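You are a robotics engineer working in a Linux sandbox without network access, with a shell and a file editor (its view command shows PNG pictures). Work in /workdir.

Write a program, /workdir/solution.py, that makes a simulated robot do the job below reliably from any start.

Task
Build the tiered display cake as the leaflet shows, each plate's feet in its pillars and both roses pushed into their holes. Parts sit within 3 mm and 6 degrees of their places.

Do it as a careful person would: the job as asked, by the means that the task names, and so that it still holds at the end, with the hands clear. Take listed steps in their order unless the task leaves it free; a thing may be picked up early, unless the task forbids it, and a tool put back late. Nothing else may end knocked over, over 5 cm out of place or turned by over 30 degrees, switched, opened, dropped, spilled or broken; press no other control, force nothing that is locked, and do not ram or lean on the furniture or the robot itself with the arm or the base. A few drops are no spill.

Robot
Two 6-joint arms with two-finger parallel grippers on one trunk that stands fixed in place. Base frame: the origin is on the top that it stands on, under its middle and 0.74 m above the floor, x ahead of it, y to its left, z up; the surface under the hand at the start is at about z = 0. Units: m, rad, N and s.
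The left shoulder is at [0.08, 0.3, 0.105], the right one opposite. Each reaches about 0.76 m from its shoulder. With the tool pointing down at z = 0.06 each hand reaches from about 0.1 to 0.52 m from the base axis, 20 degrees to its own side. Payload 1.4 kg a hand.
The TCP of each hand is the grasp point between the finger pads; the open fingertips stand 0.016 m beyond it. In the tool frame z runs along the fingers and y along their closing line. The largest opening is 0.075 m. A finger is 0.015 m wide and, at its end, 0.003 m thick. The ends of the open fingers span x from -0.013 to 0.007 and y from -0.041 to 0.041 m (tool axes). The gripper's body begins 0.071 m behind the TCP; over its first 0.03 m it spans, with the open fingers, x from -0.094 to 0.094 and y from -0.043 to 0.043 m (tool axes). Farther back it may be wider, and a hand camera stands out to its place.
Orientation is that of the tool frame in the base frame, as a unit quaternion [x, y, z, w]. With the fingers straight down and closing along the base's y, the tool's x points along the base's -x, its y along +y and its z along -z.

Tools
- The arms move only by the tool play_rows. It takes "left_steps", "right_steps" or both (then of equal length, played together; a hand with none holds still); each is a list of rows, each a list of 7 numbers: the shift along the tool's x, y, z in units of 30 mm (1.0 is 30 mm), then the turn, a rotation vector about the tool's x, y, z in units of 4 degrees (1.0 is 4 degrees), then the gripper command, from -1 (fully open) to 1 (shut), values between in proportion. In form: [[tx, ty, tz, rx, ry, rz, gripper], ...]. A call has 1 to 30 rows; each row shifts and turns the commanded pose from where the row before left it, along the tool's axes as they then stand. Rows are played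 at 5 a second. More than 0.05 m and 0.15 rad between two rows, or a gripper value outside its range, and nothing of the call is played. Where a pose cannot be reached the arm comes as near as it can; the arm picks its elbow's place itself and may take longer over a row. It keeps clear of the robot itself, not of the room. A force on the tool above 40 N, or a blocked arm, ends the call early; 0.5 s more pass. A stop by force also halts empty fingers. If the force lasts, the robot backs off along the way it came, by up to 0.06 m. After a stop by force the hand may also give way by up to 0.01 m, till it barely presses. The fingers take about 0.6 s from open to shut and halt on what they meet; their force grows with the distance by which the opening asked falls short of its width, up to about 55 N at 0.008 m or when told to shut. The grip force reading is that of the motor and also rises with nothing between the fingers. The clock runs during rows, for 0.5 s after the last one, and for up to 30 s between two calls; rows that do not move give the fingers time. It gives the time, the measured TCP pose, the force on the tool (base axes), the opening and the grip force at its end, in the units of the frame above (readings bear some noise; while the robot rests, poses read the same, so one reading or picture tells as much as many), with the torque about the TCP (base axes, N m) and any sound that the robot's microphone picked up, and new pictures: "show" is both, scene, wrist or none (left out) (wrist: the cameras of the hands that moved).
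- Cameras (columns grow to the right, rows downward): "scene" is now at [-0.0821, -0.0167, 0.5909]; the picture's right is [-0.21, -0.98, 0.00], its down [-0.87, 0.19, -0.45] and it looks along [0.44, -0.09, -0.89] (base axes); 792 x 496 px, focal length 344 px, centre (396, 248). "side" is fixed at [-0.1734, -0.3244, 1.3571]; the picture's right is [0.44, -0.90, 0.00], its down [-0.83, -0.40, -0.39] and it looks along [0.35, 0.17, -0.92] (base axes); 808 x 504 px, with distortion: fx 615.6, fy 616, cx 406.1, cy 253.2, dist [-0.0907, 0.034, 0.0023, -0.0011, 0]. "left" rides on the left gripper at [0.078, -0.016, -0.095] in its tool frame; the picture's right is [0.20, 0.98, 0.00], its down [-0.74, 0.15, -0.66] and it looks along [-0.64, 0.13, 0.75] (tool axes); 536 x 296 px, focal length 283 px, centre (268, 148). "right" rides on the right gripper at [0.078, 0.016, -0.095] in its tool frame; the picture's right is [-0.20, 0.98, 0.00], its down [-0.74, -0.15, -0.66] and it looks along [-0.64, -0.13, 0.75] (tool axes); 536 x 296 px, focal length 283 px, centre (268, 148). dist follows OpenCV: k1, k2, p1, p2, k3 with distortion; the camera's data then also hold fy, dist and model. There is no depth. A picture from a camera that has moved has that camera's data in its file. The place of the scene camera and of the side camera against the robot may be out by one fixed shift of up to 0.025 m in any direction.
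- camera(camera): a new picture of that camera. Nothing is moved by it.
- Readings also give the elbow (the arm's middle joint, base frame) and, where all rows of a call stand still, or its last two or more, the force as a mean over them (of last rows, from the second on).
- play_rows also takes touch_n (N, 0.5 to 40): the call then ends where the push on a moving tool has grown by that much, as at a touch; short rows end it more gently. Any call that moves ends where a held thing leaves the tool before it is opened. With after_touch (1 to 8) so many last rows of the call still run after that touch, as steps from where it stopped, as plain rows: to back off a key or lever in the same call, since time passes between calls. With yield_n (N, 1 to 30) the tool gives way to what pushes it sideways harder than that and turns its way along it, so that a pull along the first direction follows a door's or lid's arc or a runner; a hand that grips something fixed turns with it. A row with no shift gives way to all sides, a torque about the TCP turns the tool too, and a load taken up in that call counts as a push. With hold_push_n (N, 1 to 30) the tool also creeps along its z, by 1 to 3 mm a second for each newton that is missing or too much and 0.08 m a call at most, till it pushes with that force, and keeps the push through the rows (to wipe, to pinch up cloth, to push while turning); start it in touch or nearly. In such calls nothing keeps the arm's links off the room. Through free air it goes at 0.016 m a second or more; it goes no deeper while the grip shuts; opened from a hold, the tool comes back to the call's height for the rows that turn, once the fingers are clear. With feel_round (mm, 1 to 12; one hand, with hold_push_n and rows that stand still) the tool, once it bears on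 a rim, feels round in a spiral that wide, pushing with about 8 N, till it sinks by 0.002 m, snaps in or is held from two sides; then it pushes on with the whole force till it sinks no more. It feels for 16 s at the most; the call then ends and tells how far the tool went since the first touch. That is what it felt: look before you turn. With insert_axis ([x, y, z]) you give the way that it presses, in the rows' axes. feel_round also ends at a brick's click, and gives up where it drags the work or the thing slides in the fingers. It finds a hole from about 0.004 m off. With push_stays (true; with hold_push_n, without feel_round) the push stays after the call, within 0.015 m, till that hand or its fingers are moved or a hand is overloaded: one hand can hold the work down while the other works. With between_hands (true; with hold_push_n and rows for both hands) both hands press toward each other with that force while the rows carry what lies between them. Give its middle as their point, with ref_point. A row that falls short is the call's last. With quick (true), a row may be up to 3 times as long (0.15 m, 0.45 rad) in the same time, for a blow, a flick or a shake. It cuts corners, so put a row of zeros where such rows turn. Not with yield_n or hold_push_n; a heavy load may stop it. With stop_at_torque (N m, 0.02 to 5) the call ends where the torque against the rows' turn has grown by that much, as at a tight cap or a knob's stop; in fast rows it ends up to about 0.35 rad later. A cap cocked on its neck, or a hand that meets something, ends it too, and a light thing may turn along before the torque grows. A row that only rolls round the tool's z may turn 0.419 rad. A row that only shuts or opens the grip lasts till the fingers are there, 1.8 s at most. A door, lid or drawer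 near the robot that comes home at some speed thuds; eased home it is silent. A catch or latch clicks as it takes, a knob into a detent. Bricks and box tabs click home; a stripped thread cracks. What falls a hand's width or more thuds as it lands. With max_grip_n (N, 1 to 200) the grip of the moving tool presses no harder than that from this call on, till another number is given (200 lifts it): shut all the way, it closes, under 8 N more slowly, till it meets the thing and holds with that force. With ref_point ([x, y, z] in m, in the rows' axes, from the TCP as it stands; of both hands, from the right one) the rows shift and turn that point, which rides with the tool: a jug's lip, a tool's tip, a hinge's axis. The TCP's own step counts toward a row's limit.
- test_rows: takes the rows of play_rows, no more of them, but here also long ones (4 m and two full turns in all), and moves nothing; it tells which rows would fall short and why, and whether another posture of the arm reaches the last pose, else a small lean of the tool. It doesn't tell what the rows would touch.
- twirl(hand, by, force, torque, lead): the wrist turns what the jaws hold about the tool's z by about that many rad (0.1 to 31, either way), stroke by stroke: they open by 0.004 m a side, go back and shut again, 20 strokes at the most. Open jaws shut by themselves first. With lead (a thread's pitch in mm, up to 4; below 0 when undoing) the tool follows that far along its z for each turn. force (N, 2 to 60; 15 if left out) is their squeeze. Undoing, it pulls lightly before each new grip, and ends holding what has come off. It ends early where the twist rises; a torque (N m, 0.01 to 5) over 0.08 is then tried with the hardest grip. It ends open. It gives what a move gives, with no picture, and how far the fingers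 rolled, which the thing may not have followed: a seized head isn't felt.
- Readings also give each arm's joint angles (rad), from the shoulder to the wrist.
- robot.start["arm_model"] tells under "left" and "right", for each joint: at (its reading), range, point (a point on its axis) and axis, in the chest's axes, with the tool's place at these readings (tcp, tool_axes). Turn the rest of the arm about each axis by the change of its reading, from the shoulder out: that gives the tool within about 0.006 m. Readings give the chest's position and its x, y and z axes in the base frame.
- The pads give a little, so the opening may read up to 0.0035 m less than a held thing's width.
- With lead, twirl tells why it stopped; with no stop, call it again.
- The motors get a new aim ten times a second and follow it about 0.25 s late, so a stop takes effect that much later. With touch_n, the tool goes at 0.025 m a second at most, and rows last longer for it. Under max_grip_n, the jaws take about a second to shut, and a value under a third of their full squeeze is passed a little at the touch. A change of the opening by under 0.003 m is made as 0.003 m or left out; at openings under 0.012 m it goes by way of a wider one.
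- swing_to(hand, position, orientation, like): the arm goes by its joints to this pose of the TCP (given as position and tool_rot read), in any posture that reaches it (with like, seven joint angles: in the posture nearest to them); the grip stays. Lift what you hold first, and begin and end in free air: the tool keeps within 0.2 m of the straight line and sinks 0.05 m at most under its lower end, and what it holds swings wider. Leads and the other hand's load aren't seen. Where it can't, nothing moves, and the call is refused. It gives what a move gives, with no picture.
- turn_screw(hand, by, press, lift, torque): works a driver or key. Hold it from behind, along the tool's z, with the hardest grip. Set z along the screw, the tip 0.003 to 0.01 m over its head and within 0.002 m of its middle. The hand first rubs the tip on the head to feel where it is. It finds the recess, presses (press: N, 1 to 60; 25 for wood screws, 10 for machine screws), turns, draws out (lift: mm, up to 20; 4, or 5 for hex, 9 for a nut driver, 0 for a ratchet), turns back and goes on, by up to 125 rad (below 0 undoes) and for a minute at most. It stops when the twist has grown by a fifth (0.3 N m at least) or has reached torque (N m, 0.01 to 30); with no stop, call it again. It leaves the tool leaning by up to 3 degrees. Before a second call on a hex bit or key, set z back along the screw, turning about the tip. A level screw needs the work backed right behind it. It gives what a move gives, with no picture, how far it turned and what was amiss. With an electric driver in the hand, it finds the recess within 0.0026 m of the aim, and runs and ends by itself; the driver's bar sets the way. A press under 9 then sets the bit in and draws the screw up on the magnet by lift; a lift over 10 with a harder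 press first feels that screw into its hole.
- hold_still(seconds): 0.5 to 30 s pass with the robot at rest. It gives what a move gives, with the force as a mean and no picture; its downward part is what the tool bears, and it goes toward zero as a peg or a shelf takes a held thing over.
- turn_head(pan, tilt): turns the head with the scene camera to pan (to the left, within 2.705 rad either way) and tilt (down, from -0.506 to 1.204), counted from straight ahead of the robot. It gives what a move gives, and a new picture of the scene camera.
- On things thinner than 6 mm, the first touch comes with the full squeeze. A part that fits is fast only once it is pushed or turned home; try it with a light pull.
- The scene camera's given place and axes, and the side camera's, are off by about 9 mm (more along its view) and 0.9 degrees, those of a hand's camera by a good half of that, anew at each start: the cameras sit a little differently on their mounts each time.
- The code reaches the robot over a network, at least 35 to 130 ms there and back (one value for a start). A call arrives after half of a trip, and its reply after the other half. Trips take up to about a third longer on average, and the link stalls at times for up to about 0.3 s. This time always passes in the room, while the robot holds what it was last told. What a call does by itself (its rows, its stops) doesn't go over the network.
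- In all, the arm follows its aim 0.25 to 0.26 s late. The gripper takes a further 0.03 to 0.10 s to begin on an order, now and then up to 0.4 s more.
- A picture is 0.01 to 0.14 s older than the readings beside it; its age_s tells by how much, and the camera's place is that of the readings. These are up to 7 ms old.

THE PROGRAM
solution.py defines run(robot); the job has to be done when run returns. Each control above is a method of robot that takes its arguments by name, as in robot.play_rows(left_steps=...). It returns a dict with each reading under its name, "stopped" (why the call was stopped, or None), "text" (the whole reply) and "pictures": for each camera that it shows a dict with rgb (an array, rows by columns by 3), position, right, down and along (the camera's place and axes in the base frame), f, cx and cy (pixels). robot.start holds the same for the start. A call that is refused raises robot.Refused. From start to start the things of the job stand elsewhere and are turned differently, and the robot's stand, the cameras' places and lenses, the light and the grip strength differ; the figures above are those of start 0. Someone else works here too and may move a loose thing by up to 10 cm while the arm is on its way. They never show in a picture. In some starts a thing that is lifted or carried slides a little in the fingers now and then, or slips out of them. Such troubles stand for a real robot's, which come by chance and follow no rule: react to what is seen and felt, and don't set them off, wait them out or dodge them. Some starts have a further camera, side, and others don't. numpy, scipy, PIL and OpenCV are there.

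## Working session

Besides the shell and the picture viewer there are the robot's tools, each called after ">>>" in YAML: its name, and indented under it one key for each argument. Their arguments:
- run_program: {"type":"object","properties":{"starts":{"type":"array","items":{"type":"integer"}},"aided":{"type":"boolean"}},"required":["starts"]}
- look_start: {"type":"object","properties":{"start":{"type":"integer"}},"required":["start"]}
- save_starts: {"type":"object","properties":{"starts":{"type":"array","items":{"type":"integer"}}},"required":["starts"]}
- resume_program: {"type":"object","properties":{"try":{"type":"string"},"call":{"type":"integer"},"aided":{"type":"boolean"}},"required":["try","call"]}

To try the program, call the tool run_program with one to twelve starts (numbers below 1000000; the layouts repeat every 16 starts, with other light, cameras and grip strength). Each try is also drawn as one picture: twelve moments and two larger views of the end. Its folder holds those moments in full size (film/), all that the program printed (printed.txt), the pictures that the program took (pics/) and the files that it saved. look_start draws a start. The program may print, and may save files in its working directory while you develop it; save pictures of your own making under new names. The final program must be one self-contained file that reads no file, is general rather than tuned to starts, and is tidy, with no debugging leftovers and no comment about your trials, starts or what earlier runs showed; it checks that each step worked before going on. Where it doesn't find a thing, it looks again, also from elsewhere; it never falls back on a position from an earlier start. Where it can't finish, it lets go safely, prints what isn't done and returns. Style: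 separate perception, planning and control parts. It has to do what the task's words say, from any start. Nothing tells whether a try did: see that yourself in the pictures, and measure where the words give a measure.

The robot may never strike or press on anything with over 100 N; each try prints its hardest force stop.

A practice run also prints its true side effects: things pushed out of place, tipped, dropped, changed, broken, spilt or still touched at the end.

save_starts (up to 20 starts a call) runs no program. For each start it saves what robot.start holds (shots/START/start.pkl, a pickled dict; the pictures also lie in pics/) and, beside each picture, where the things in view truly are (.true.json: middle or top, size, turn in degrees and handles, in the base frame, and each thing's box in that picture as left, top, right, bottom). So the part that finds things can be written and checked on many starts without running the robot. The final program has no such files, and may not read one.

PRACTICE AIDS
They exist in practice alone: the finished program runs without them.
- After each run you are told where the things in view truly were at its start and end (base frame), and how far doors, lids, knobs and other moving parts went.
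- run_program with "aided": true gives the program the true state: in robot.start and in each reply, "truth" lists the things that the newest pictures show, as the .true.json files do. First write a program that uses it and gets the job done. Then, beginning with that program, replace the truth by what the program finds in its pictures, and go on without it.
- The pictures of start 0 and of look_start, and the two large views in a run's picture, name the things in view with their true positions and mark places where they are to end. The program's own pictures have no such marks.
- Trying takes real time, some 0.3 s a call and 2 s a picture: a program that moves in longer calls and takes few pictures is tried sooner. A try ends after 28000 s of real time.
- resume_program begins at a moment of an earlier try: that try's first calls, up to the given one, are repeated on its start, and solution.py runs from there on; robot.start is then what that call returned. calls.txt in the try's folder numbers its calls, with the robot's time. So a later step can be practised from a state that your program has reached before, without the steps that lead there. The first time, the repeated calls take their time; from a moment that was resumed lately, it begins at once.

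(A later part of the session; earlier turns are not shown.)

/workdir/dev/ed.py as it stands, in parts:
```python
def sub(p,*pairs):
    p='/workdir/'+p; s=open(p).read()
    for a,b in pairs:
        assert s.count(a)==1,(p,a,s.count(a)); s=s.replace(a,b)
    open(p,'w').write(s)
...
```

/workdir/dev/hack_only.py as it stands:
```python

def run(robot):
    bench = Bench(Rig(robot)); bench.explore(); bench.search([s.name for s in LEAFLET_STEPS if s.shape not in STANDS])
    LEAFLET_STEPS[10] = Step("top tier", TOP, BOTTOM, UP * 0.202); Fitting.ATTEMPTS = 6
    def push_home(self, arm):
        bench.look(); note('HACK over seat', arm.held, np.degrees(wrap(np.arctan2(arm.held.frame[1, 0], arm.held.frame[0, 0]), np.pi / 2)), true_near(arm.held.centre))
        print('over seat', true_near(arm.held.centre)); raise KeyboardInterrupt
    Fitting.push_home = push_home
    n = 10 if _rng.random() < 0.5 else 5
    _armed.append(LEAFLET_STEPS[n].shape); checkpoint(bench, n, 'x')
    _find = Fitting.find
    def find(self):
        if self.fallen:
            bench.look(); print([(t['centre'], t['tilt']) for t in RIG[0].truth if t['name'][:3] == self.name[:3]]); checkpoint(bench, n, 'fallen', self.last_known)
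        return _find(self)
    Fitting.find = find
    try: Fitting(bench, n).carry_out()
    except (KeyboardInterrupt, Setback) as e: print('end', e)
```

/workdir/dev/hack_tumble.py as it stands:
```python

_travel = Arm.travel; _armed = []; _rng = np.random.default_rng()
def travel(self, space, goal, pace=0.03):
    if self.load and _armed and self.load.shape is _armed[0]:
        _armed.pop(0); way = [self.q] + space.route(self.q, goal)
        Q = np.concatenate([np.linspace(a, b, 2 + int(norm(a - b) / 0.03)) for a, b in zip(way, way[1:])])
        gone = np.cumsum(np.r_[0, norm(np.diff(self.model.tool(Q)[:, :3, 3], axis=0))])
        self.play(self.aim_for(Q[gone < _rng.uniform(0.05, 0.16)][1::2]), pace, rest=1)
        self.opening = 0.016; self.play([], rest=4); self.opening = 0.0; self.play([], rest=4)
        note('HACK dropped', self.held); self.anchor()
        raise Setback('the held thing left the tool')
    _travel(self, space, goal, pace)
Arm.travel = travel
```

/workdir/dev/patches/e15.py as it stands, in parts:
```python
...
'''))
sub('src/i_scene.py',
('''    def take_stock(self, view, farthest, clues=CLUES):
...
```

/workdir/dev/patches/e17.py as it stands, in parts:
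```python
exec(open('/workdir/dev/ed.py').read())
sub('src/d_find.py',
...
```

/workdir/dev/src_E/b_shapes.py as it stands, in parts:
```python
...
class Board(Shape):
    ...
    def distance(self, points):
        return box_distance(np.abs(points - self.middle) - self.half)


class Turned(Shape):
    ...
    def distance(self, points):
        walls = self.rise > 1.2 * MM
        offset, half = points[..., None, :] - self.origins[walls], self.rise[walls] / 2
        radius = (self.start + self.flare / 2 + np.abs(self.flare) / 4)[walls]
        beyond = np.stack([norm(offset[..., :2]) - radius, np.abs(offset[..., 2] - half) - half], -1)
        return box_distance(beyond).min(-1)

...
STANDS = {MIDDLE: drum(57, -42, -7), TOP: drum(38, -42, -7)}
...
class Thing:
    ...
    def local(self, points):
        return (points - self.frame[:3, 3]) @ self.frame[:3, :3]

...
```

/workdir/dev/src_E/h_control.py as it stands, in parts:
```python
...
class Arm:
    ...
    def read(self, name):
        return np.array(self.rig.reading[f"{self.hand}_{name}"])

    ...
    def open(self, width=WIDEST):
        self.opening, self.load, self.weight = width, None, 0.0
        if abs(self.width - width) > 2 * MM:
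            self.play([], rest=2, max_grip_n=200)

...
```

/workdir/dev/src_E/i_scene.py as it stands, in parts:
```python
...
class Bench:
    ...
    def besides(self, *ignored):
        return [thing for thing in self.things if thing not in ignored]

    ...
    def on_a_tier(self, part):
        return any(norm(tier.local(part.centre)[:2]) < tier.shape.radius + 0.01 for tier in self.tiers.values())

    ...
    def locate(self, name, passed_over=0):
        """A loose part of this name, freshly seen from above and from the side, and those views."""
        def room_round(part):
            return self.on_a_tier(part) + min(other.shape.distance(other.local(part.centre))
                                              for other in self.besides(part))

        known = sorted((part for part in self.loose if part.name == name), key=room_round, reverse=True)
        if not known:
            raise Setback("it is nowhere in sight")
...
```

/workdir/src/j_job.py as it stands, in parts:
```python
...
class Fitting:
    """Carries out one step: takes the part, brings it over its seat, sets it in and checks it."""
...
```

```bash
cd /workdir; for s in 89 104 103; do echo == $s; cut -c1-200 runs/055_start$s/log.txt | sed -n '/HACK dropped/,$p' | grep -v "anchor\|closing" | head -42; done; cat dev/show.py; python3 dev/show.py 055_start92 45 33 42 35 s=1 cols=2
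```

```text
== 89
c113 HACK dropped < [ 0.4549 -0.2911  0.1612] tilt 10.0 az 50 s 0.64> 
c114 SETBACK the held thing left the tool  
c117 checkpoint 10 fallen < [ 0.4547 -0.2901  0.1588] tilt 10.4 az 42 s 0.64> 
c121 stock [<red rose [ 0.5171 -0.3042  0.0183] tilt 0.0 az -2 s 0.87>]  #44
c123 stock [<top tier [ 0.4367 -0.226   0.0348] tilt 170.7 az 155 s 0.52> <top tier [0.1294 0.3526 0.2295] tilt 46.1 az 90 s 0.44> <pink rose [0.423  0.1235 0.012 ] tilt 54.4 az -180 s 0.94> <red rose
c126 stock []  #46
c128 stock []  #47
c130 stock []  #48
c130 SETBACK it is not where it was  
c132 stock [<top tier [ 0.4408 -0.229   0.0309] tilt 170.7 az 157 s 0.58>]  #49
c134 located <top tier [ 0.4408 -0.229   0.0309] tilt 170.7 az 157 s 0.58> <top tier [ 0.4404 -0.2288  0.0305] tilt 171.3 az 151 s 0.55> TRUE top cake tier [0.441, -0.229, 0.03] tilt 171 yaw 146.0  #5
c134 pick left 22.5 0.018 [ 0.4908 -0.8393 -0.2336] [ 0.      0.9945  0.1045  0.0295 -0.0073  0.0506] 
c141 hover <top tier [ 0.4405 -0.2288  0.0305] tilt 171.3 az 151 s 0.53> 0.448 TRUE top cake tier [0.441, -0.229, 0.03] tilt 171 yaw 146.0  #52
c146 SETBACK the left hand cannot get to it  
c151 stock [<tall pillar [0.1324 0.2162 0.0282] tilt 0.4 az 134 s 0.65> <short pillar [0.1493 0.1459 0.0115] tilt 89.2 az 126 s 0.67> <tall pillar [0.1456 0.3211 0.0304] tilt 0.8 az 96 s 0.61> <short 
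c153 tier located <top tier [ 0.4425 -0.2239  0.0307] tilt 171.4 az 148 s 0.30> TRUE top cake tier [0.442, -0.226, 0.025] tilt 180 yaw 150.0  #54
c155 tier located <top tier [ 0.4359 -0.2266  0.0303] tilt 171.4 az 156 s 0.18> TRUE top cake tier [0.442, -0.226, 0.025] tilt 180 yaw 150.0  #55
c157 tier located <top tier [ 0.4376 -0.2277  0.0306] tilt 171.4 az 152 s 0.24> TRUE top cake tier [0.442, -0.226, 0.025] tilt 180 yaw 150.0  #56
c157 SETBACK it is not where it was  
c159 stock [<top tier [ 0.4446 -0.2257  0.0213] tilt 177.5 az -51 s 0.63> <top tier [0.1648 0.3952 0.1853] tilt 46.1 az 90 s 0.43> <pink rose [0.4231 0.1236 0.0121] tilt 54.4 az -179 s 0.94> <red rose
c162 stock [<tall pillar [0.1336 0.2158 0.0311] tilt 0.1 az 176 s 0.65>]  #58
c164 stock [<short pillar [0.15   0.1446 0.0086] tilt 90.4 az 126 s 0.61> <tall pillar [0.1337 0.2156 0.0311] tilt 0.4 az 50 s 0.66>]  #59
c166 stock []  #60
c166 SETBACK it is not where it was  
c171 stock [<top tier [ 0.4416 -0.2258  0.0264] tilt 179.8 az -62 s 0.55> <red rose [ 0.5279 -0.3168  0.0121] tilt 54.7 az 120 s 0.72> <tall pillar [ 0.5017 -0.098   0.031 ] tilt 0.9 az 12 s 0.63>]  #
c173 located <top tier [ 0.4416 -0.2258  0.0264] tilt 179.8 az -62 s 0.55> <top tier [ 0.4414 -0.2264  0.0256] tilt 179.6 az 36 s 0.51> TRUE top cake tier [0.442, -0.226, 0.025] tilt 180 yaw 150.0  #6
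c173 pick right 25.4 0.018 [ 0.4442  0.873  -0.2012] [ 0.     -0.9781  0.2079  0.051   0.0048  0.013 ] 
c178 hover <top tier [ 0.4413 -0.2264  0.0256] tilt 179.5 az 11 s 0.51> 0.643 TRUE top cake tier [0.442, -0.226, 0.025] tilt 180 yaw 150.0  #64
c184 gripped 0.0033 
c187 onward right 1.93 False [ 0.9968 -0.0804  0.0012] [ 0.3001 -0.0972  0.204 ] 
c198 held <top tier [ 0.3193 -0.1453  0.2552] tilt 0.5 az 34 s 0.57> [ 8.969   3.3368  1.4067 -0.2205 -0.0657 -5.0492] TRUE top cake tier [0.319, -0.147, 0.255] tilt 0 yaw -98.0 [0.69 0.42]  #65 #66
c198 onward right 1.73 False [1.     0.0077 0.0001] [ 0.2869 -0.1023  0.2027] 
c205 held <top tier [ 0.3107 -0.1481  0.2533] tilt 0.1 az 92 s 0.47> [ 0.6477  0.5644 -0.79    0.0001 -0.0445 -1.4221] TRUE top cake tier [0.31, -0.15, 0.254] tilt 0 yaw -93.0 [0.54 0.41]  #67 #68
c209 SETBACK the bottom tier is not seen where it was  
c209 cpu 203 rss 272 
== 104
c89 HACK dropped < [ 0.4485 -0.3193  0.1508] tilt 7.8 az -53 s 0.71> 
c90 SETBACK the held thing left the tool  
c93 checkpoint 10 fallen < [ 0.4479 -0.3194  0.1514] tilt 7.9 az -54 s 0.71> 
c96 stock [<top tier [ 0.3493 -0.3091  0.0467] tilt 128.8 az -133 s 0.76> <tall pillar [ 0.4576 -0.1922  0.0316] tilt 0.6 az 72 s 0.68>]  #33
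c99 stock [<top tier [ 0.354  -0.306   0.0448] tilt 163.8 az 15 s 0.43>]  #34
c102 located <top tier [ 0.354  -0.306   0.0448] tilt 163.8 az 15 s 0.43> <top tier [ 0.3484 -0.3097  0.046 ] tilt 128.7 az -133 s 0.65> TRUE top cake tier [0.349, -0.311, 0.046] tilt 129 yaw -91.0  #
c102 pick right 1.15 0.026 [ 0.1614  0.6553 -0.7379] [ 0.     -1.     -0.      0.051   0.002   0.0137] 
c108 hover <top tier [ 0.3484 -0.3096  0.046 ] tilt 128.7 az -133 s 0.64> 0.604 TRUE top cake tier [0.349, -0.311, 0.046] tilt 129 yaw -91.0  #37
c115 gripped 0.0032 
c119 onward right 1 False [ 0.9844  0.176  -0.    ] [ 0.2882 -0.1023  0.204 ] 
c126 held <top tier [ 0.3108 -0.1486  0.2557] tilt 0.4 az -16 s 0.63> [ 0.0315  1.5526  1.1491 -0.1674  0.4496  0.1865] TRUE top cake tier [0.31, -0.15, 0.255] tilt 0 yaw 179.0 [0.79 0.47]  #38 #39
c130 SETBACK the bottom tier is not seen where it was  
c134 follow < [ 0.3104 -0.1492  0.032 ] tilt 0.0 az 0 s 0.88> < [ 0.3103 -0.1493  0.0316] tilt 0.2 az -138 s 0.87> [-0.1653 -0.1839  0.      0.      0.      0.    ]  #40
c134 onward right 1 False [0.9849 0.1728 0.0082] [ 0.2883 -0.1038  0.2028] 
c143 held <top tier [ 0.3098 -0.1487  0.2559] tilt 0.3 az -114 s 0.62> [-0.8255 -0.1519  0.2833  0.0401 -0.081  -0.0622] TRUE top cake tier [0.309, -0.15, 0.255] tilt 1 yaw 179.0 [0.8  0.46]  #41 #42
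c146 SETBACK the bottom tier is not seen where it was  
c150 follow < [ 0.3104 -0.1492  0.032 ] tilt 0.0 az 0 s 0.88> < [ 0.3102 -0.1492  0.0326] tilt 0.0 az 51 s 0.86> [-0.2654 -0.0456  0.      0.      0.      1.5001]  #43
c152 stock [<short pillar [0.4167 0.0177 0.004 ] tilt 90.5 az -60 s 0.86> <short pillar [ 0.3291 -0.006   0.0086] tilt 90.7 az 174 s 0.76>]  #44
c152 onward right 1 False [0.9848 0.1738 0.0067] [ 0.2891 -0.1037  0.2025] 
c158 held <top tier [ 0.3105 -0.1487  0.2549] tilt 0.0 az -152 s 0.61> [ 0.2339  0.7793 -0.3895  0.2282 -0.0407 -0.0391] TRUE top cake tier [0.31, -0.151, 0.255] tilt 0 yaw 180.0 [0.78 0.46]  #45 #46
c163 SETBACK the bottom tier is not seen where it was  
c168 follow < [ 0.3104 -0.1492  0.032 ] tilt 0.0 az 0 s 0.88> < [ 0.3093 -0.149   0.0325] tilt 0.1 az -76 s 0.87> [-1.1244  0.1499  0.      0.      0.     -1.5001]  #47
c168 onward right 1 False [0.9846 0.1745 0.0053] [ 0.2888 -0.1045  0.2028] 
c178 held <top tier [ 0.3093 -0.1502  0.2552] tilt 0.2 az -88 s 0.62> [-0.8879 -0.7123  0.6463 -0.1778  0.0088 -0.3231] TRUE top cake tier [0.309, -0.152, 0.255] tilt 0 yaw 180.0 [0.82 0.45]  #48 #49
c185 SETBACK the bottom tier is not seen where it was  
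c189 follow < [ 0.3104 -0.1492  0.032 ] tilt 0.0 az 0 s 0.88> < [ 0.3109 -0.1494  0.0324] tilt 0.1 az 129 s 0.87> [ 0.463  -0.2205  0.      0.      0.      0.    ]  #50
c189 onward right 1 False [0.9836 0.1801 0.006 ] [ 0.2895 -0.1039  0.2022] 
c196 held <top tier [ 0.311  -0.1511  0.2528] tilt 0.2 az -55 s 0.61> [ 1.0265 -0.6988 -1.0018  0.1059  0.1389  0.029 ] TRUE top cake tier [0.31, -0.152, 0.253] tilt 0 yaw 180.0 [0.77 0.48]  #51 #52
c202 held <top tier [ 0.311  -0.1493  0.2327] tilt 0.5 az -112 s 0.50> [ 0.5168  0.2806  0.2322  0.1282 -0.0768 -0.7063] TRUE top cake tier [0.31, -0.151, 0.233] tilt 0 yaw 180.0 [0.5]  #53
c202 aimed 0.691 0.94 
c203 HACK over seat <top tier [ 0.311  -0.1493  0.2327] tilt 0.5 az -112 s 0.50> -0.771 TRUE top cake tier [0.31, -0.151, 0.233] tilt 0 yaw 180.0 
c203 cpu 109 rss 281 
== 103
c84 HACK dropped < [ 0.4567 -0.2597  0.2171] tilt 3.4 az 50 s 0.74> 
c85 SETBACK the held thing left the tool  
c88 checkpoint 10 fallen < [ 0.4565 -0.2597  0.2173] tilt 3.2 az 56 s 0.74> 
c91 stock [<top tier [ 0.4123 -0.1672  0.0268] tilt 173.5 az 130 s 0.50>]  #33
c94 stock [<top tier [ 0.4109 -0.1672  0.032 ] tilt 170.9 az 136 s 0.54>]  #34
c97 located <top tier [ 0.4109 -0.1672  0.032 ] tilt 170.9 az 136 s 0.54> <top tier [ 0.411  -0.1672  0.0315] tilt 171.0 az 135 s 0.58> TRUE top cake tier [0.407, -0.166, 0.03] tilt 171 yaw -150.0  #3
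c97 pick left 8.46 0.026 [-0.1127 -0.9727 -0.2031] [ 0.      0.9945  0.1045  0.     -0.0082  0.0591] 
c101 hover <top tier [ 0.4111 -0.1672  0.0314] tilt 171.0 az 135 s 0.57> 0.558 TRUE top cake tier [0.407, -0.166, 0.03] tilt 171 yaw -150.0  #37
c112 gripped 0.0033 
c114 onward left 1.12 False [ 0.5992 -0.8006  0.0002] [ 0.2774 -0.0042  0.204 ] 
c122 held <top tier [ 0.3115 -0.0529  0.253 ] tilt 1.7 az -94 s 0.66> [-1.8765 -1.5192 -0.3402  1.1435  0.1797  0.0657] TRUE top cake tier [0.308, -0.051, 0.253] tilt 1 yaw 0.0 [0.76 0.58]  #38 #39
c128 SETBACK the bottom tier is not seen where it was  
c132 follow < [ 0.313  -0.0517  0.032 ] tilt 0.0 az -4 s 0.86> < [ 0.3138 -0.0521  0.0315] tilt 0.0 az 62 s 0.87> [ 0.5786 -0.3832  0.      0.      0.      0.    ]  #40
c132 onward left 1.33 False [ 0.5983 -0.801   0.018 ] [ 0.2793 -0.0026  0.2032] 
c139 held <top tier [ 0.3134 -0.0507  0.2553] tilt 0.2 az 117 s 0.68> [ 0.1637  0.0713 -0.1225  0.0676 -0.0904  0.4901] TRUE top cake tier [0.31, -0.049, 0.255] tilt 0 yaw 0.0 [0.82 0.57]  #41 #42
c145 SETBACK the bottom tier is not seen where it was  
c150 follow < [ 0.2861 -0.2866  0.032 ] tilt 0.0 az 123 s 0.50> < [ 0.2838 -0.2868  0.0316] tilt 0.0 az 140 s 0.14> [ -29.3756 -235.036     0.        0.        0.       36.0027]  #43
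c153 stock [<red rose [0.4084 0.2734 0.0123] tilt 53.4 az -145 s 0.71> <tall pillar [0.4238 0.2943 0.0111] tilt 90.9 az -13 s 0.70> <short pillar [0.4409 0.3424 0.0075] tilt 90.6 az 74 s 0.71>]  #44
c153 onward left 1.35 False [ 0.5915 -0.8061  0.018 ] [ 0.2795 -0.0024  0.2033] 
c163 held <top tier [ 0.3139 -0.051   0.2542] tilt 0.1 az 170 s 0.64> [ 0.1638 -0.0512  0.1874  0.0057  0.0822 -0.4168] TRUE top cake tier [0.311, -0.049, 0.254] tilt 0 yaw 0.0 [0.72 0.57]  #45 #46
c171 SETBACK the bottom tier is not seen where it was  
c176 follow < [ 0.2822 -0.322   0.032 ] tilt 0.0 az -122 s 0.71> < [ 0.2946 -0.3238  0.0314] tilt 0.1 az 126 s 0.10> [ -18.6479 -272.0379    0.        0.        0.       27.002 ]  #47
c176 onward left 1.35 False [ 0.5973 -0.8018  0.0189] [ 0.279  -0.0026  0.2031] 
c183 held <top tier [ 0.3112 -0.0521  0.2555] tilt 0.6 az 110 s 0.62> [-0.2634  0.7474 -0.7403 -0.0977 -0.0842  0.1197] TRUE top cake tier [0.308, -0.051, 0.256] tilt 1 yaw -1.0 [0.7  0.56]  #48 #49
c188 SETBACK the bottom tier is not seen where it was  
c192 follow < [ 0.313  -0.0517  0.032 ] tilt 0.0 az 5 s 0.86> < [ 0.3127 -0.0512  0.0319] tilt 0.0 az -2 s 0.86> [-0.4617  0.5256  0.      0.      0.     -1.5001]  #50
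c192 onward left 1.28 False [ 0.5957 -0.8031  0.0167] [ 0.2794 -0.0032  0.204 ] 
c200 held <top tier [ 0.3141 -0.0511  0.2555] tilt 0.2 az 140 s 0.67> [ 0.2227  0.5757  0.8672  0.0493 -0.0085  0.1216] TRUE top cake tier [0.311, -0.05, 0.255] tilt 0 yaw 0.0 [0.8  0.58]  #51 #52
c204 SETBACK the bottom tier is not seen where it was  
c204 cpu 111 rss 258 
exec(open('/workdir/dev/lib.py').read())
a=[x for x in sys.argv[2:] if '=' not in x]; o=dict(x.split('=') for x in sys.argv[2:] if '=' in x)
R=records(sys.argv[1]); ims=[]
for n in a:
    for k in ([int(n)] if n.isdigit() else [k for k in R if R[k]['tag']==n]):
        x=R[k]; im=draw(recview(x),[] if 'raw' in o else unpack(x['things']),int(o.get('s',2)),unpack(x['others']),'mask' in o,int(o.get('crop',0))); cv2.putText(im,f"{k} {x['tag']} {x['cam']}",(3,14),0,.5,(255,255,0)); ims.append(im)
mont(ims,int(o.get('cols',2)),scale=float(o.get('z',1)))
```

View /tmp/z.png

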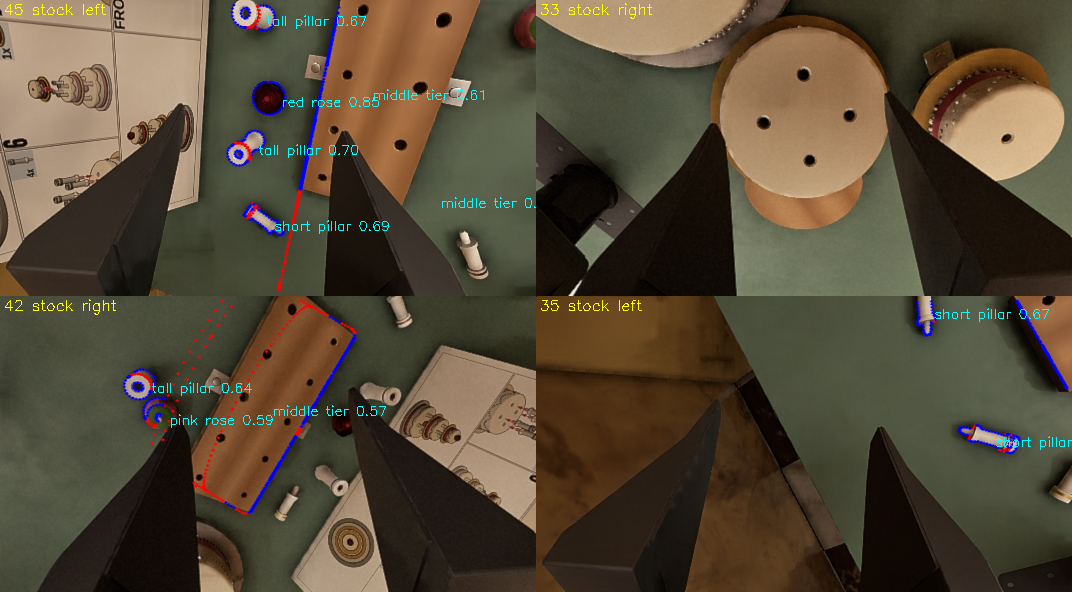

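```bash
cd /workdir; cat > /tmp/e18.py <<'E'
exec(open('/workdir/dev/ed.py').read())
sub('src/i_scene.py',
('''        def room_round(part):
            return self.on_a_tier(part) + min(other.shape.distance(other.local(part.centre))
                                              for other in self.besides(part))

        known = sorted((part for part in self.loose if part.name == name), key=room_round, reverse=True)
''','''        def priority(part):
            room = min(other.shape.distance(other.local(part.centre)) for other in self.besides(part))
            return part.score if part.shape in STANDS else self.on_a_tier(part) + room

        known = sorted((part for part in self.loose if part.name == name), key=priority, reverse=True)
'''))
sub('dev/hack_tumble.py',
('''_rng.uniform(0.05, 0.16)''','''_rng.uniform(0.03, 0.25)'''),
('''    Fitting.push_home = push_home
''','''    Fitting.line_up = push_home
'''),("< 0.5 else 5","< 0.3 else 5"),("ATTEMPTS = 6","ATTEMPTS = 8"))
E
python3 /tmp/e18.py; cp /tmp/e18.py dev/patches; python3 dev/build.py dev/hack_tumble.py dev/hack_only.py
```

```text
2574 linesTraceback (most recent call last):
  File "/tmp/e18.py", line 14, in <module>
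    sub('dev/hack_tumble.py',
    ~~~^^^^^^^^^^^^^^^^^^^^^^
    ('''_rng.uniform(0.05, 0.16)''','''_rng.uniform(0.03, 0.25)'''),
    ^^^^^^^^^^^^^^^^^^^^^^^^^^^^^^^^^^^^^^^^^^^^^^^^^^^^^^^^^^^^^^^^
    ('''    Fitting.push_home = push_home
    ^^^^^^^^^^^^^^^^^^^^^^^^^^^^^^^^^^^^^
    ''','''    Fitting.line_up = push_home
    ^^^^^^^^^^^^^^^^^^^^^^^^^^^^^^^^^^^^^^
    '''),("< 0.5 else 5","< 0.3 else 5"),("ATTEMPTS = 6","ATTEMPTS = 8"))
    ^^^^^^^^^^^^^^^^^^^^^^^^^^^^^^^^^^^^^^^^^^^^^^^^^^^^^^^^^^^^^^^^^^^^^
  File "<string>", line 4, in sub
AssertionError: ('/workdir/dev/hack_tumble.py', '    Fitting.push_home = push_home\n', 0)
```

>>> run_program:
  starts: [89,92,94,101,102,103,104,106,99,100]
  aided: true

```text
start 89: the program ran to its end; ended at 461 s after 184 calls; force stops 0; side effects: cake middle is still touched; picture: runs/056_start89/film.png
truly, at the start (base frame, m): middle cake tier middle [0.29, -0.4, 0.063], turned -90.0 degrees; top cake tier middle [0.455, -0.405, 0.06], turned -90.0 degrees; tall pillar middle [0.175, 0.045, 0.032], turned 180.0 degrees; short pillar middle [0.146, 0.144, 0.009], turned -144.0 degrees; tall pillar middle [0.142, 0.318, 0.032], turned -71.0 degrees; short pillar middle [0.423, 0.197, 0.009], turned 47.0 degrees; tall pillar middle [0.13, 0.214, 0.032], turned -20.0 degrees; short pillar middle [0.415, 0.023, 0.009], turned -79.0 degrees; tall pillar middle [0.501, -0.098, 0.032], turned -47.0 degrees; short pillar middle [0.297, 0.312, 0.009], turned 115.0 degrees; pink sugar rose middle [0.41, 0.119, 0.019], turned -94.0 degrees; red sugar rose middle [0.518, -0.304, 0.019], turned 54.0 degrees; bottom cake tier middle [0.31, -0.15, 0.032], turned -90.0 degrees; leaflet middle [0.587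, 0.151, 0.133], turned -96.0 degrees
truly, at the end (base frame, m): middle cake tier middle [0.312, -0.149, 0.144], turned -90.0 degrees; top cake tier middle [0.534, -0.421, 0.036], turned -104.0 degrees; tall pillar middle [0.175, 0.045, 0.032], turned 180.0 degrees; short pillar middle [0.146, 0.144, 0.009], turned -144.0 degrees; tall pillar middle [0.142, 0.318, 0.032], turned -71.0 degrees; short pillar middle [0.423, 0.197, 0.009], turned 47.0 degrees; tall pillar middle [0.13, 0.214, 0.032], turned -20.0 degrees; short pillar middle [0.415, 0.023, 0.009], turned -79.0 degrees; tall pillar middle [0.501, -0.098, 0.032], turned -47.0 degrees; short pillar middle [0.297, 0.312, 0.009], turned 115.0 degrees; pink sugar rose middle [0.41, 0.119, 0.019], turned -94.0 degrees; red sugar rose middle [0.518, -0.304, 0.019], turned 54.0 degrees; bottom cake tier middle [0.31, -0.15, 0.032], turned -90.0 degrees; leaflet middle [0.587, 0.151, 0.133], turned -96.0 degrees
middle tier: the held thing left the tool
[([0.36, -0.331, 0.045], 19)]
over seat TRUE middle cake tier [0.312, -0.149, 0.144] tilt 0 yaw -90.0
end

start 92: the program ran to its end; ended at 380 s after 161 calls; force stops 0; side effects: cake middle is still touched; picture: runs/056_start92/film.png
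truly, at the start (base frame, m): middle cake tier middle [0.29, -0.4, 0.063], turned -90.0 degrees; top cake tier middle [0.455, -0.405, 0.06], turned -90.0 degrees; tall pillar middle [0.177, 0.099, 0.032], turned 41.0 degrees; short pillar middle [0.413, 0.035, 0.009], turned 2.0 degrees; tall pillar middle [0.433, 0.097, 0.032], turned 116.0 degrees; short pillar middle [0.399, 0.332, 0.009], turned 68.0 degrees; tall pillar middle [0.108, 0.193, 0.032], turned 130.0 degrees; short pillar middle [0.177, 0.289, 0.009], turned -144.0 degrees; tall pillar middle [0.425, 0.224, 0.032], turned -166.0 degrees; short pillar middle [0.248, 0.34, 0.009], turned -46.0 degrees; pink sugar rose middle [0.207, 0.074, 0.019], turned -172.0 degrees; red sugar rose middle [0.412, 0.169, 0.019], turned -172.0 degrees; bottom cake tier middle [0.31, -0.15, 0.032], turned -90.0 degrees; leaflet middle [0.594, 0.126, 0.133], turned -90.0 degrees
truly, at the end (base frame, m): middle cake tier middle [0.31, -0.148, 0.146], turned -90.0 degrees; top cake tier middle [0.458, -0.407, 0.06], turned -90.0 degrees; tall pillar middle [0.177, 0.099, 0.032], turned 41.0 degrees; short pillar middle [0.413, 0.035, 0.009], turned 2.0 degrees; tall pillar middle [0.433, 0.097, 0.032], turned 116.0 degrees; short pillar middle [0.399, 0.332, 0.009], turned 68.0 degrees; tall pillar middle [0.108, 0.193, 0.032], turned 130.0 degrees; short pillar middle [0.177, 0.289, 0.009], turned -144.0 degrees; tall pillar middle [0.425, 0.224, 0.032], turned -166.0 degrees; short pillar middle [0.248, 0.34, 0.009], turned -46.0 degrees; pink sugar rose middle [0.207, 0.074, 0.019], turned -172.0 degrees; red sugar rose middle [0.412, 0.169, 0.019], turned -172.0 degrees; bottom cake tier middle [0.31, -0.15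, 0.032], turned -90.0 degrees; leaflet middle [0.594, 0.126, 0.133], turned -90.0 degrees
middle tier: the held thing left the tool
[([0.351, -0.332, 0.045], 20)]
over seat TRUE middle cake tier [0.31, -0.148, 0.146] tilt 0 yaw -90.0
end

start 94: the program ran to its end; ended at 379 s after 150 calls; force stops 0; side effects: cake middle is still touched; picture: runs/056_start94/film.png
truly, at the start (base frame, m): middle cake tier middle [0.29, -0.45, 0.063], turned -90.0 degrees; top cake tier middle [0.455, -0.455, 0.06], turned -90.0 degrees; tall pillar middle [0.406, 0.132, 0.032], turned 111.0 degrees; short pillar middle [0.392, 0.0, 0.009], turned 6.0 degrees; tall pillar middle [0.358, 0.305, 0.032], turned -71.0 degrees; short pillar middle [0.214, 0.304, 0.009], turned -42.0 degrees; tall pillar middle [0.422, 0.212, 0.032], turned 127.0 degrees; short pillar middle [0.084, -0.061, 0.009], turned -113.0 degrees; tall pillar middle [0.44, 0.05, 0.032], turned -46.0 degrees; short pillar middle [0.486, -0.156, 0.009], turned -104.0 degrees; pink sugar rose middle [0.197, 0.212, 0.019], turned -26.0 degrees; red sugar rose middle [0.482, -0.23, 0.019], turned 84.0 degrees; bottom cake tier middle [0.31, -0.2, 0.032], turned -90.0 degrees; leaflet middle [0.581, 0.108, 0.133], turned -86.0 degrees
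truly, at the end (base frame, m): middle cake tier middle [0.31, -0.2, 0.145], turned -90.0 degrees; top cake tier middle [0.517, -0.481, 0.042], turned -130.0 degrees; tall pillar middle [0.406, 0.132, 0.032], turned 111.0 degrees; short pillar middle [0.392, 0.0, 0.009], turned 6.0 degrees; tall pillar middle [0.358, 0.305, 0.032], turned -71.0 degrees; short pillar middle [0.214, 0.304, 0.009], turned -42.0 degrees; tall pillar middle [0.422, 0.212, 0.032], turned 127.0 degrees; short pillar middle [0.084, -0.061, 0.009], turned -113.0 degrees; tall pillar middle [0.44, 0.05, 0.032], turned -46.0 degrees; short pillar middle [0.486, -0.156, 0.009], turned -104.0 degrees; pink sugar rose middle [0.197, 0.212, 0.019], turned -26.0 degrees; red sugar rose middle [0.482, -0.23, 0.019], turned 84.0 degrees; bottom cake tier middle [0.31, -0.2, 0.032], turned -90.0 degrees; leaflet middle [0.581, 0.108, 0.133], turned -86.0 degrees
middle tier: the held thing left the tool
[([0.367, -0.385, 0.045], 19)]
over seat TRUE middle cake tier [0.31, -0.2, 0.145] tilt 0 yaw -90.0
end

start 101: the program ran to its end; ended at 828 s after 166 calls; force stops 0; side effects: none; picture: runs/056_start101/film.png
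truly, at the start (base frame, m): middle cake tier middle [0.29, -0.5, 0.063], turned -90.0 degrees; top cake tier middle [0.455, -0.505, 0.06], turned -90.0 degrees; tall pillar middle [0.197, 0.114, 0.032], turned -85.0 degrees; short pillar middle [0.139, -0.032, 0.009], turned -143.0 degrees; tall pillar middle [0.127, 0.128, 0.032], turned -76.0 degrees; short pillar middle [0.422, -0.072, 0.009], turned 96.0 degrees; tall pillar middle [0.194, -0.085, 0.032], turned 91.0 degrees; short pillar middle [0.413, 0.014, 0.009], turned -5.0 degrees; tall pillar middle [0.451, 0.115, 0.032], turned 84.0 degrees; short pillar middle [0.244, -0.021, 0.009], turned 9.0 degrees; pink sugar rose middle [0.203, 0.239, 0.019], turned -154.0 degrees; red sugar rose middle [0.472, -0.411, 0.019], turned 115.0 degrees; bottom cake tier middle [0.31, -0.25, 0.032], turned -90.0 degrees; leaflet middle [0.589, 0.042, 0.133], turned -92.0 degrees
truly, at the end (base frame, m): middle cake tier middle [0.262, -0.512, 0.059], turned -92.0 degrees; top cake tier middle [0.379, -0.449, 0.039], turned -61.0 degrees; tall pillar middle [0.197, 0.114, 0.032], turned -85.0 degrees; short pillar middle [0.139, -0.032, 0.009], turned -143.0 degrees; tall pillar middle [0.127, 0.128, 0.032], turned -76.0 degrees; short pillar middle [0.422, -0.072, 0.009], turned 96.0 degrees; tall pillar middle [0.194, -0.085, 0.032], turned 91.0 degrees; short pillar middle [0.413, 0.014, 0.009], turned -5.0 degrees; tall pillar middle [0.451, 0.115, 0.032], turned 84.0 degrees; short pillar middle [0.244, -0.021, 0.009], turned 9.0 degrees; pink sugar rose middle [0.203, 0.239, 0.019], turned -154.0 degrees; red sugar rose middle [0.575, -0.36, 0.013], turned 102.0 degrees; bottom cake tier middle [0.31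, -0.25, 0.032], turned -90.0 degrees
top tier: the held thing left the tool
[([0.379, -0.449, 0.039], 153)]
top tier: it is not where it was
top tier: it is not where it was
top tier: it is not where it was
top tier: it is not where it was
top tier: it is not where it was
end the top tier could not be put in place

start 102: the program ran to its end; ended at 294 s after 113 calls; force stops 0; side effects: none; picture: runs/056_start102/film.png
truly, at the start (base frame, m): middle cake tier middle [0.29, -0.45, 0.063], turned -90.0 degrees; top cake tier middle [0.455, -0.455, 0.06], turned -90.0 degrees; tall pillar middle [0.134, 0.028, 0.032], turned 113.0 degrees; short pillar middle [0.333, 0.308, 0.009], turned -151.0 degrees; tall pillar middle [0.413, 0.137, 0.032], turned -141.0 degrees; short pillar middle [0.195, -0.033, 0.009], turned 25.0 degrees; tall pillar middle [0.296, 0.268, 0.011], turned 175.0 degrees; short pillar middle [0.197, 0.098, 0.009], turned 174.0 degrees; tall pillar middle [0.118, 0.205, 0.032], turned -74.0 degrees; short pillar middle [0.407, -0.017, 0.009], turned -52.0 degrees; pink sugar rose middle [0.202, 0.17, 0.019], turned -132.0 degrees; red sugar rose middle [0.397, 0.065, 0.019], turned -177.0 degrees; bottom cake tier middle [0.31, -0.2, 0.032], turned -90.0 degrees; leaflet middle [0.566, 0.125, 0.133], turned -94.0 degrees
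truly, at the end (base frame, m): middle cake tier middle [0.29, -0.45, 0.063], turned -90.0 degrees; top cake tier middle [0.402, -0.339, 0.025], turned -117.0 degrees; tall pillar middle [0.134, 0.028, 0.032], turned 113.0 degrees; short pillar middle [0.333, 0.308, 0.009], turned -151.0 degrees; tall pillar middle [0.413, 0.137, 0.032], turned -141.0 degrees; short pillar middle [0.195, -0.033, 0.009], turned 25.0 degrees; tall pillar middle [0.296, 0.268, 0.011], turned 175.0 degrees; short pillar middle [0.197, 0.098, 0.009], turned 174.0 degrees; tall pillar middle [0.118, 0.205, 0.032], turned -74.0 degrees; short pillar middle [0.407, -0.017, 0.009], turned -52.0 degrees; pink sugar rose middle [0.202, 0.17, 0.019], turned -132.0 degrees; red sugar rose middle [0.397, 0.065, 0.019], turned -177.0 degrees; bottom cake tier middle [0.31, -0.2, 0.032], turned -90.0 degrees; leaflet middle [0.566, 0.125, 0.133], turned -94.0 degrees
top tier: the held thing left the tool
[([0.402, -0.339, 0.025], 180)]
top tier: no hand can take it where it lies
top tier: no hand can take it where it lies
top tier: no hand can take it where it lies
top tier: no hand can take it where it lies
top tier: no hand can take it where it lies
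end the top tier could not be put in place

start 103: the program ran to its end; ended at 301 s after 134 calls; force stops 0; side effects: cake middle is still touched; picture: runs/056_start103/film.png
truly, at the start (base frame, m): middle cake tier middle [0.29, -0.3, 0.063], turned -90.0 degrees; top cake tier middle [0.455, -0.305, 0.06], turned -90.0 degrees; tall pillar middle [0.421, 0.132, 0.032], turned 97.0 degrees; short pillar middle [0.201, 0.188, 0.009], turned 178.0 degrees; tall pillar middle [0.156, 0.184, 0.032], turned -37.0 degrees; short pillar middle [0.148, 0.28, 0.009], turned -130.0 degrees; tall pillar middle [0.421, 0.295, 0.011], turned -104.0 degrees; short pillar middle [0.438, 0.342, 0.009], turned 163.0 degrees; tall pillar middle [0.425, 0.201, 0.032], turned 160.0 degrees; short pillar middle [0.168, 0.109, 0.009], turned -86.0 degrees; red sugar rose middle [0.406, 0.269, 0.013], turned -156.0 degrees; leaflet middle [0.59, 0.172, 0.133], turned -84.0 degrees; bottom cake tier middle [0.31, -0.05, 0.032], turned -90.0 degrees
truly, at the end (base frame, m): middle cake tier middle [0.31, -0.048, 0.145], turned -90.0 degrees; top cake tier middle [0.455, -0.305, 0.06], turned -90.0 degrees; tall pillar middle [0.421, 0.132, 0.032], turned 97.0 degrees; short pillar middle [0.201, 0.188, 0.009], turned 178.0 degrees; tall pillar middle [0.156, 0.184, 0.032], turned -37.0 degrees; short pillar middle [0.148, 0.28, 0.009], turned -130.0 degrees; tall pillar middle [0.421, 0.295, 0.011], turned -104.0 degrees; short pillar middle [0.438, 0.342, 0.009], turned 163.0 degrees; tall pillar middle [0.425, 0.201, 0.032], turned 160.0 degrees; short pillar middle [0.168, 0.109, 0.009], turned -86.0 degrees; pink sugar rose middle [0.249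, 0.461, 0.019], turned -154.0 degrees; red sugar rose middle [0.406, 0.269, 0.013], turned -156.0 degrees; bottom cake tier middle [0.31, -0.05, 0.032], turned -90.0 degrees; leaflet middle [0.59, 0.172, 0.133], turned -84.0 degrees
middle tier: the held thing left the tool
over seat TRUE middle cake tier [0.31, -0.048, 0.145] tilt 0 yaw -90.0
end

start 104: the program ran to its end; ended at 352 s after 113 calls; force stops 0; side effects: none; picture: runs/056_start104/film.png
truly, at the start (base frame, m): middle cake tier middle [0.29, -0.4, 0.063], turned -90.0 degrees; top cake tier middle [0.455, -0.405, 0.06], turned -90.0 degrees; tall pillar middle [0.192, 0.196, 0.032], turned -58.0 degrees; short pillar middle [0.254, 0.291, 0.009], turned -20.0 degrees; tall pillar middle [0.144, 0.233, 0.011], turned 94.0 degrees; short pillar middle [0.158, 0.122, 0.009], turned -30.0 degrees; tall pillar middle [0.346, 0.377, 0.032], turned -79.0 degrees; short pillar middle [0.33, -0.007, 0.009], turned -95.0 degrees; tall pillar middle [0.457, -0.194, 0.032], turned 80.0 degrees; short pillar middle [0.417, 0.017, 0.009], turned 30.0 degrees; pink sugar rose middle [0.402, 0.314, 0.019], turned -77.0 degrees; red sugar rose middle [0.424, 0.242, 0.019], turned -108.0 degrees; bottom cake tier middle [0.31, -0.15, 0.032], turned -90.0 degrees; leaflet middle [0.578, 0.122, 0.133], turned -93.0 degrees
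truly, at the end (base frame, m): middle cake tier middle [0.405, -0.31, 0.038], turned -60.0 degrees; top cake tier middle [0.51, -0.444, 0.042], turned -93.0 degrees; tall pillar middle [0.192, 0.196, 0.032], turned -58.0 degrees; short pillar middle [0.254, 0.291, 0.009], turned -20.0 degrees; tall pillar middle [0.144, 0.233, 0.011], turned 94.0 degrees; short pillar middle [0.158, 0.122, 0.009], turned -30.0 degrees; tall pillar middle [0.346, 0.377, 0.032], turned -79.0 degrees; short pillar middle [0.33, -0.007, 0.009], turned -95.0 degrees; tall pillar middle [0.457, -0.194, 0.032], turned 80.0 degrees; short pillar middle [0.417, 0.017, 0.009], turned 30.0 degrees; pink sugar rose middle [0.402, 0.314, 0.019], turned -77.0 degrees; red sugar rose middle [0.424, 0.242, 0.019], turned -108.0 degrees; bottom cake tier middle [0.31, -0.15, 0.032], turned -90.0 degrees; leaflet middle [0.578, 0.122, 0.133], turned -93.0 degrees
middle tier: the held thing left the tool
[([0.405, -0.31, 0.038], 14)]
middle tier: no hand can take it where it lies
middle tier: no hand can take it where it lies
middle tier: no hand can take it where it lies
middle tier: no hand can take it where it lies
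middle tier: no hand can take it where it lies
end the middle tier could not be put in place

start 106: the program ran to its end; ended at 376 s after 158 calls; force stops 0; side effects: cake middle is still touched; picture: runs/056_start106/film.png
truly, at the start (base frame, m): middle cake tier middle [0.29, -0.3, 0.063], turned -90.0 degrees; top cake tier middle [0.455, -0.305, 0.06], turned -90.0 degrees; tall pillar middle [0.103, 0.061, 0.032], turned -42.0 degrees; short pillar middle [0.154, 0.433, 0.009], turned 15.0 degrees; tall pillar middle [0.408, 0.108, 0.011], turned -92.0 degrees; short pillar middle [0.203, 0.266, 0.009], turned 4.0 degrees; tall pillar middle [0.247, 0.08, 0.011], turned 126.0 degrees; short pillar middle [0.231, 0.144, 0.009], turned -39.0 degrees; tall pillar middle [0.398, 0.38, 0.032], turned -130.0 degrees; short pillar middle [0.316, 0.41, 0.009], turned -170.0 degrees; pink sugar rose middle [0.42, 0.166, 0.019], turned 85.0 degrees; red sugar rose middle [0.175, 0.161, 0.019], turned 126.0 degrees; leaflet middle [0.561, 0.204, 0.133], turned -89.0 degrees; bottom cake tier middle [0.31, -0.05, 0.032], turned -90.0 degrees
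truly, at the end (base frame, m): middle cake tier middle [0.31, -0.049, 0.145], turned -180.0 degrees; top cake tier middle [0.461, -0.306, 0.06], turned -93.0 degrees; tall pillar middle [0.103, 0.061, 0.032], turned -42.0 degrees; short pillar middle [0.154, 0.433, 0.009], turned 15.0 degrees; tall pillar middle [0.408, 0.108, 0.011], turned -92.0 degrees; short pillar middle [0.203, 0.266, 0.009], turned 4.0 degrees; tall pillar middle [0.247, 0.08, 0.011], turned 126.0 degrees; short pillar middle [0.231, 0.144, 0.009], turned -39.0 degrees; tall pillar middle [0.398, 0.38, 0.032], turned -130.0 degrees; short pillar middle [0.316, 0.41, 0.009], turned -170.0 degrees; pink sugar rose middle [0.42, 0.166, 0.019], turned 85.0 degrees; red sugar rose middle [0.175, 0.161, 0.019], turned 126.0 degrees; bottom cake tier middle [0.31, -0.05, 0.032], turned -90.0 degrees; leaflet middle [0.561, 0.204, 0.133], turned -89.0 degrees
middle tier: the held thing left the tool
[([0.352, -0.23, 0.045], 20)]
over seat TRUE middle cake tier [0.31, -0.049, 0.145] tilt 0 yaw -180.0
end

start 99: the program ran to its end; ended at 439 s after 172 calls; force stops 0; side effects: cake top is still touched; picture: runs/056_start99/film.png
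truly, at the start (base frame, m): middle cake tier middle [0.29, -0.45, 0.063], turned -90.0 degrees; top cake tier middle [0.455, -0.455, 0.06], turned -90.0 degrees; tall pillar middle [0.125, -0.009, 0.032], turned -15.0 degrees; short pillar middle [0.358, 0.223, 0.009], turned -100.0 degrees; tall pillar middle [0.15, 0.091, 0.032], turned -163.0 degrees; short pillar middle [0.431, 0.229, 0.009], turned 91.0 degrees; tall pillar middle [0.237, 0.028, 0.032], turned 28.0 degrees; short pillar middle [0.395, 0.09, 0.009], turned 31.0 degrees; tall pillar middle [0.423, 0.16, 0.032], turned -102.0 degrees; short pillar middle [0.499, -0.285, 0.009], turned 81.0 degrees; pink sugar rose middle [0.435, 0.098, 0.019], turned -135.0 degrees; red sugar rose middle [0.201, 0.152, 0.019], turned 151.0 degrees; bottom cake tier middle [0.31, -0.2, 0.032], turned -90.0 degrees; leaflet middle [0.592, 0.063, 0.133], turned -86.0 degrees
truly, at the end (base frame, m): middle cake tier middle [0.29, -0.45, 0.063], turned -90.0 degrees; top cake tier middle [0.309, -0.2, 0.23], turned -89.0 degrees; tall pillar middle [0.125, -0.009, 0.032], turned -15.0 degrees; short pillar middle [0.358, 0.223, 0.009], turned -100.0 degrees; tall pillar middle [0.15, 0.091, 0.032], turned -163.0 degrees; short pillar middle [0.431, 0.229, 0.009], turned 91.0 degrees; tall pillar middle [0.237, 0.028, 0.032], turned 28.0 degrees; short pillar middle [0.395, 0.09, 0.009], turned 31.0 degrees; tall pillar middle [0.423, 0.16, 0.032], turned -102.0 degrees; short pillar middle [0.499, -0.285, 0.009], turned 81.0 degrees; pink sugar rose middle [0.435, 0.098, 0.019], turned -135.0 degrees; red sugar rose middle [0.201, 0.152, 0.019], turned 151.0 degrees; bottom cake tier middle [0.31, -0.2,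 0.032], turned -90.0 degrees; leaflet middle [0.592, 0.063, 0.133], turned -86.0 degrees
top tier: the held thing left the tool
[([0.453, -0.363, 0.045], 113)]
top tier: the bottom tier is not seen where it was
top tier: the bottom tier is not seen where it was
top tier: the bottom tier is not seen where it was
over seat TRUE top cake tier [0.309, -0.2, 0.23] tilt 0 yaw -89.0
end

start 100: the program ran to its end; ended at 330 s after 135 calls; force stops 0; side effects: cake top is still touched; picture: runs/056_start100/film.png
truly, at the start (base frame, m): middle cake tier middle [0.29, -0.4, 0.063], turned -90.0 degrees; top cake tier middle [0.455, -0.405, 0.06], turned -90.0 degrees; tall pillar middle [0.119, -0.025, 0.032], turned -166.0 degrees; short pillar middle [0.239, 0.084, 0.009], turned -148.0 degrees; tall pillar middle [0.466, 0.129, 0.032], turned -18.0 degrees; short pillar middle [0.424, 0.188, 0.009], turned -33.0 degrees; tall pillar middle [0.425, 0.303, 0.032], turned -7.0 degrees; short pillar middle [0.12, 0.118, 0.009], turned -15.0 degrees; tall pillar middle [0.466, -0.053, 0.032], turned -178.0 degrees; short pillar middle [0.333, 0.292, 0.009], turned -150.0 degrees; pink sugar rose middle [0.248, -0.008, 0.013], turned 30.0 degrees; red sugar rose middle [0.193, 0.253, 0.019], turned -144.0 degrees; bottom cake tier middle [0.31, -0.15, 0.032], turned -90.0 degrees; leaflet middle [0.6, 0.072, 0.133], turned -90.0 degrees
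truly, at the end (base frame, m): middle cake tier middle [0.29, -0.4, 0.063], turned -90.0 degrees; top cake tier middle [0.309, -0.15, 0.232], turned 0.0 degrees; tall pillar middle [0.119, -0.025, 0.032], turned -166.0 degrees; short pillar middle [0.239, 0.084, 0.009], turned -148.0 degrees; tall pillar middle [0.466, 0.129, 0.032], turned -18.0 degrees; short pillar middle [0.424, 0.188, 0.009], turned -33.0 degrees; tall pillar middle [0.425, 0.303, 0.032], turned -7.0 degrees; short pillar middle [0.12, 0.118, 0.009], turned -15.0 degrees; tall pillar middle [0.466, -0.053, 0.032], turned -178.0 degrees; short pillar middle [0.333, 0.292, 0.009], turned -150.0 degrees; pink sugar rose middle [0.248, -0.008, 0.013], turned 30.0 degrees; red sugar rose middle [0.193, 0.253, 0.019], turned -144.0 degrees; bottom cake tier middle [0.31, -0.15, 0.032], turned -90.0 degrees; leaflet middle [0.6, 0.072, 0.133], turned -90.0 degrees
top tier: the held thing left the tool
top tier: the bottom tier is not seen where it was
over seat TRUE top cake tier [0.309, -0.15, 0.232] tilt 0 yaw 0.0
end
```

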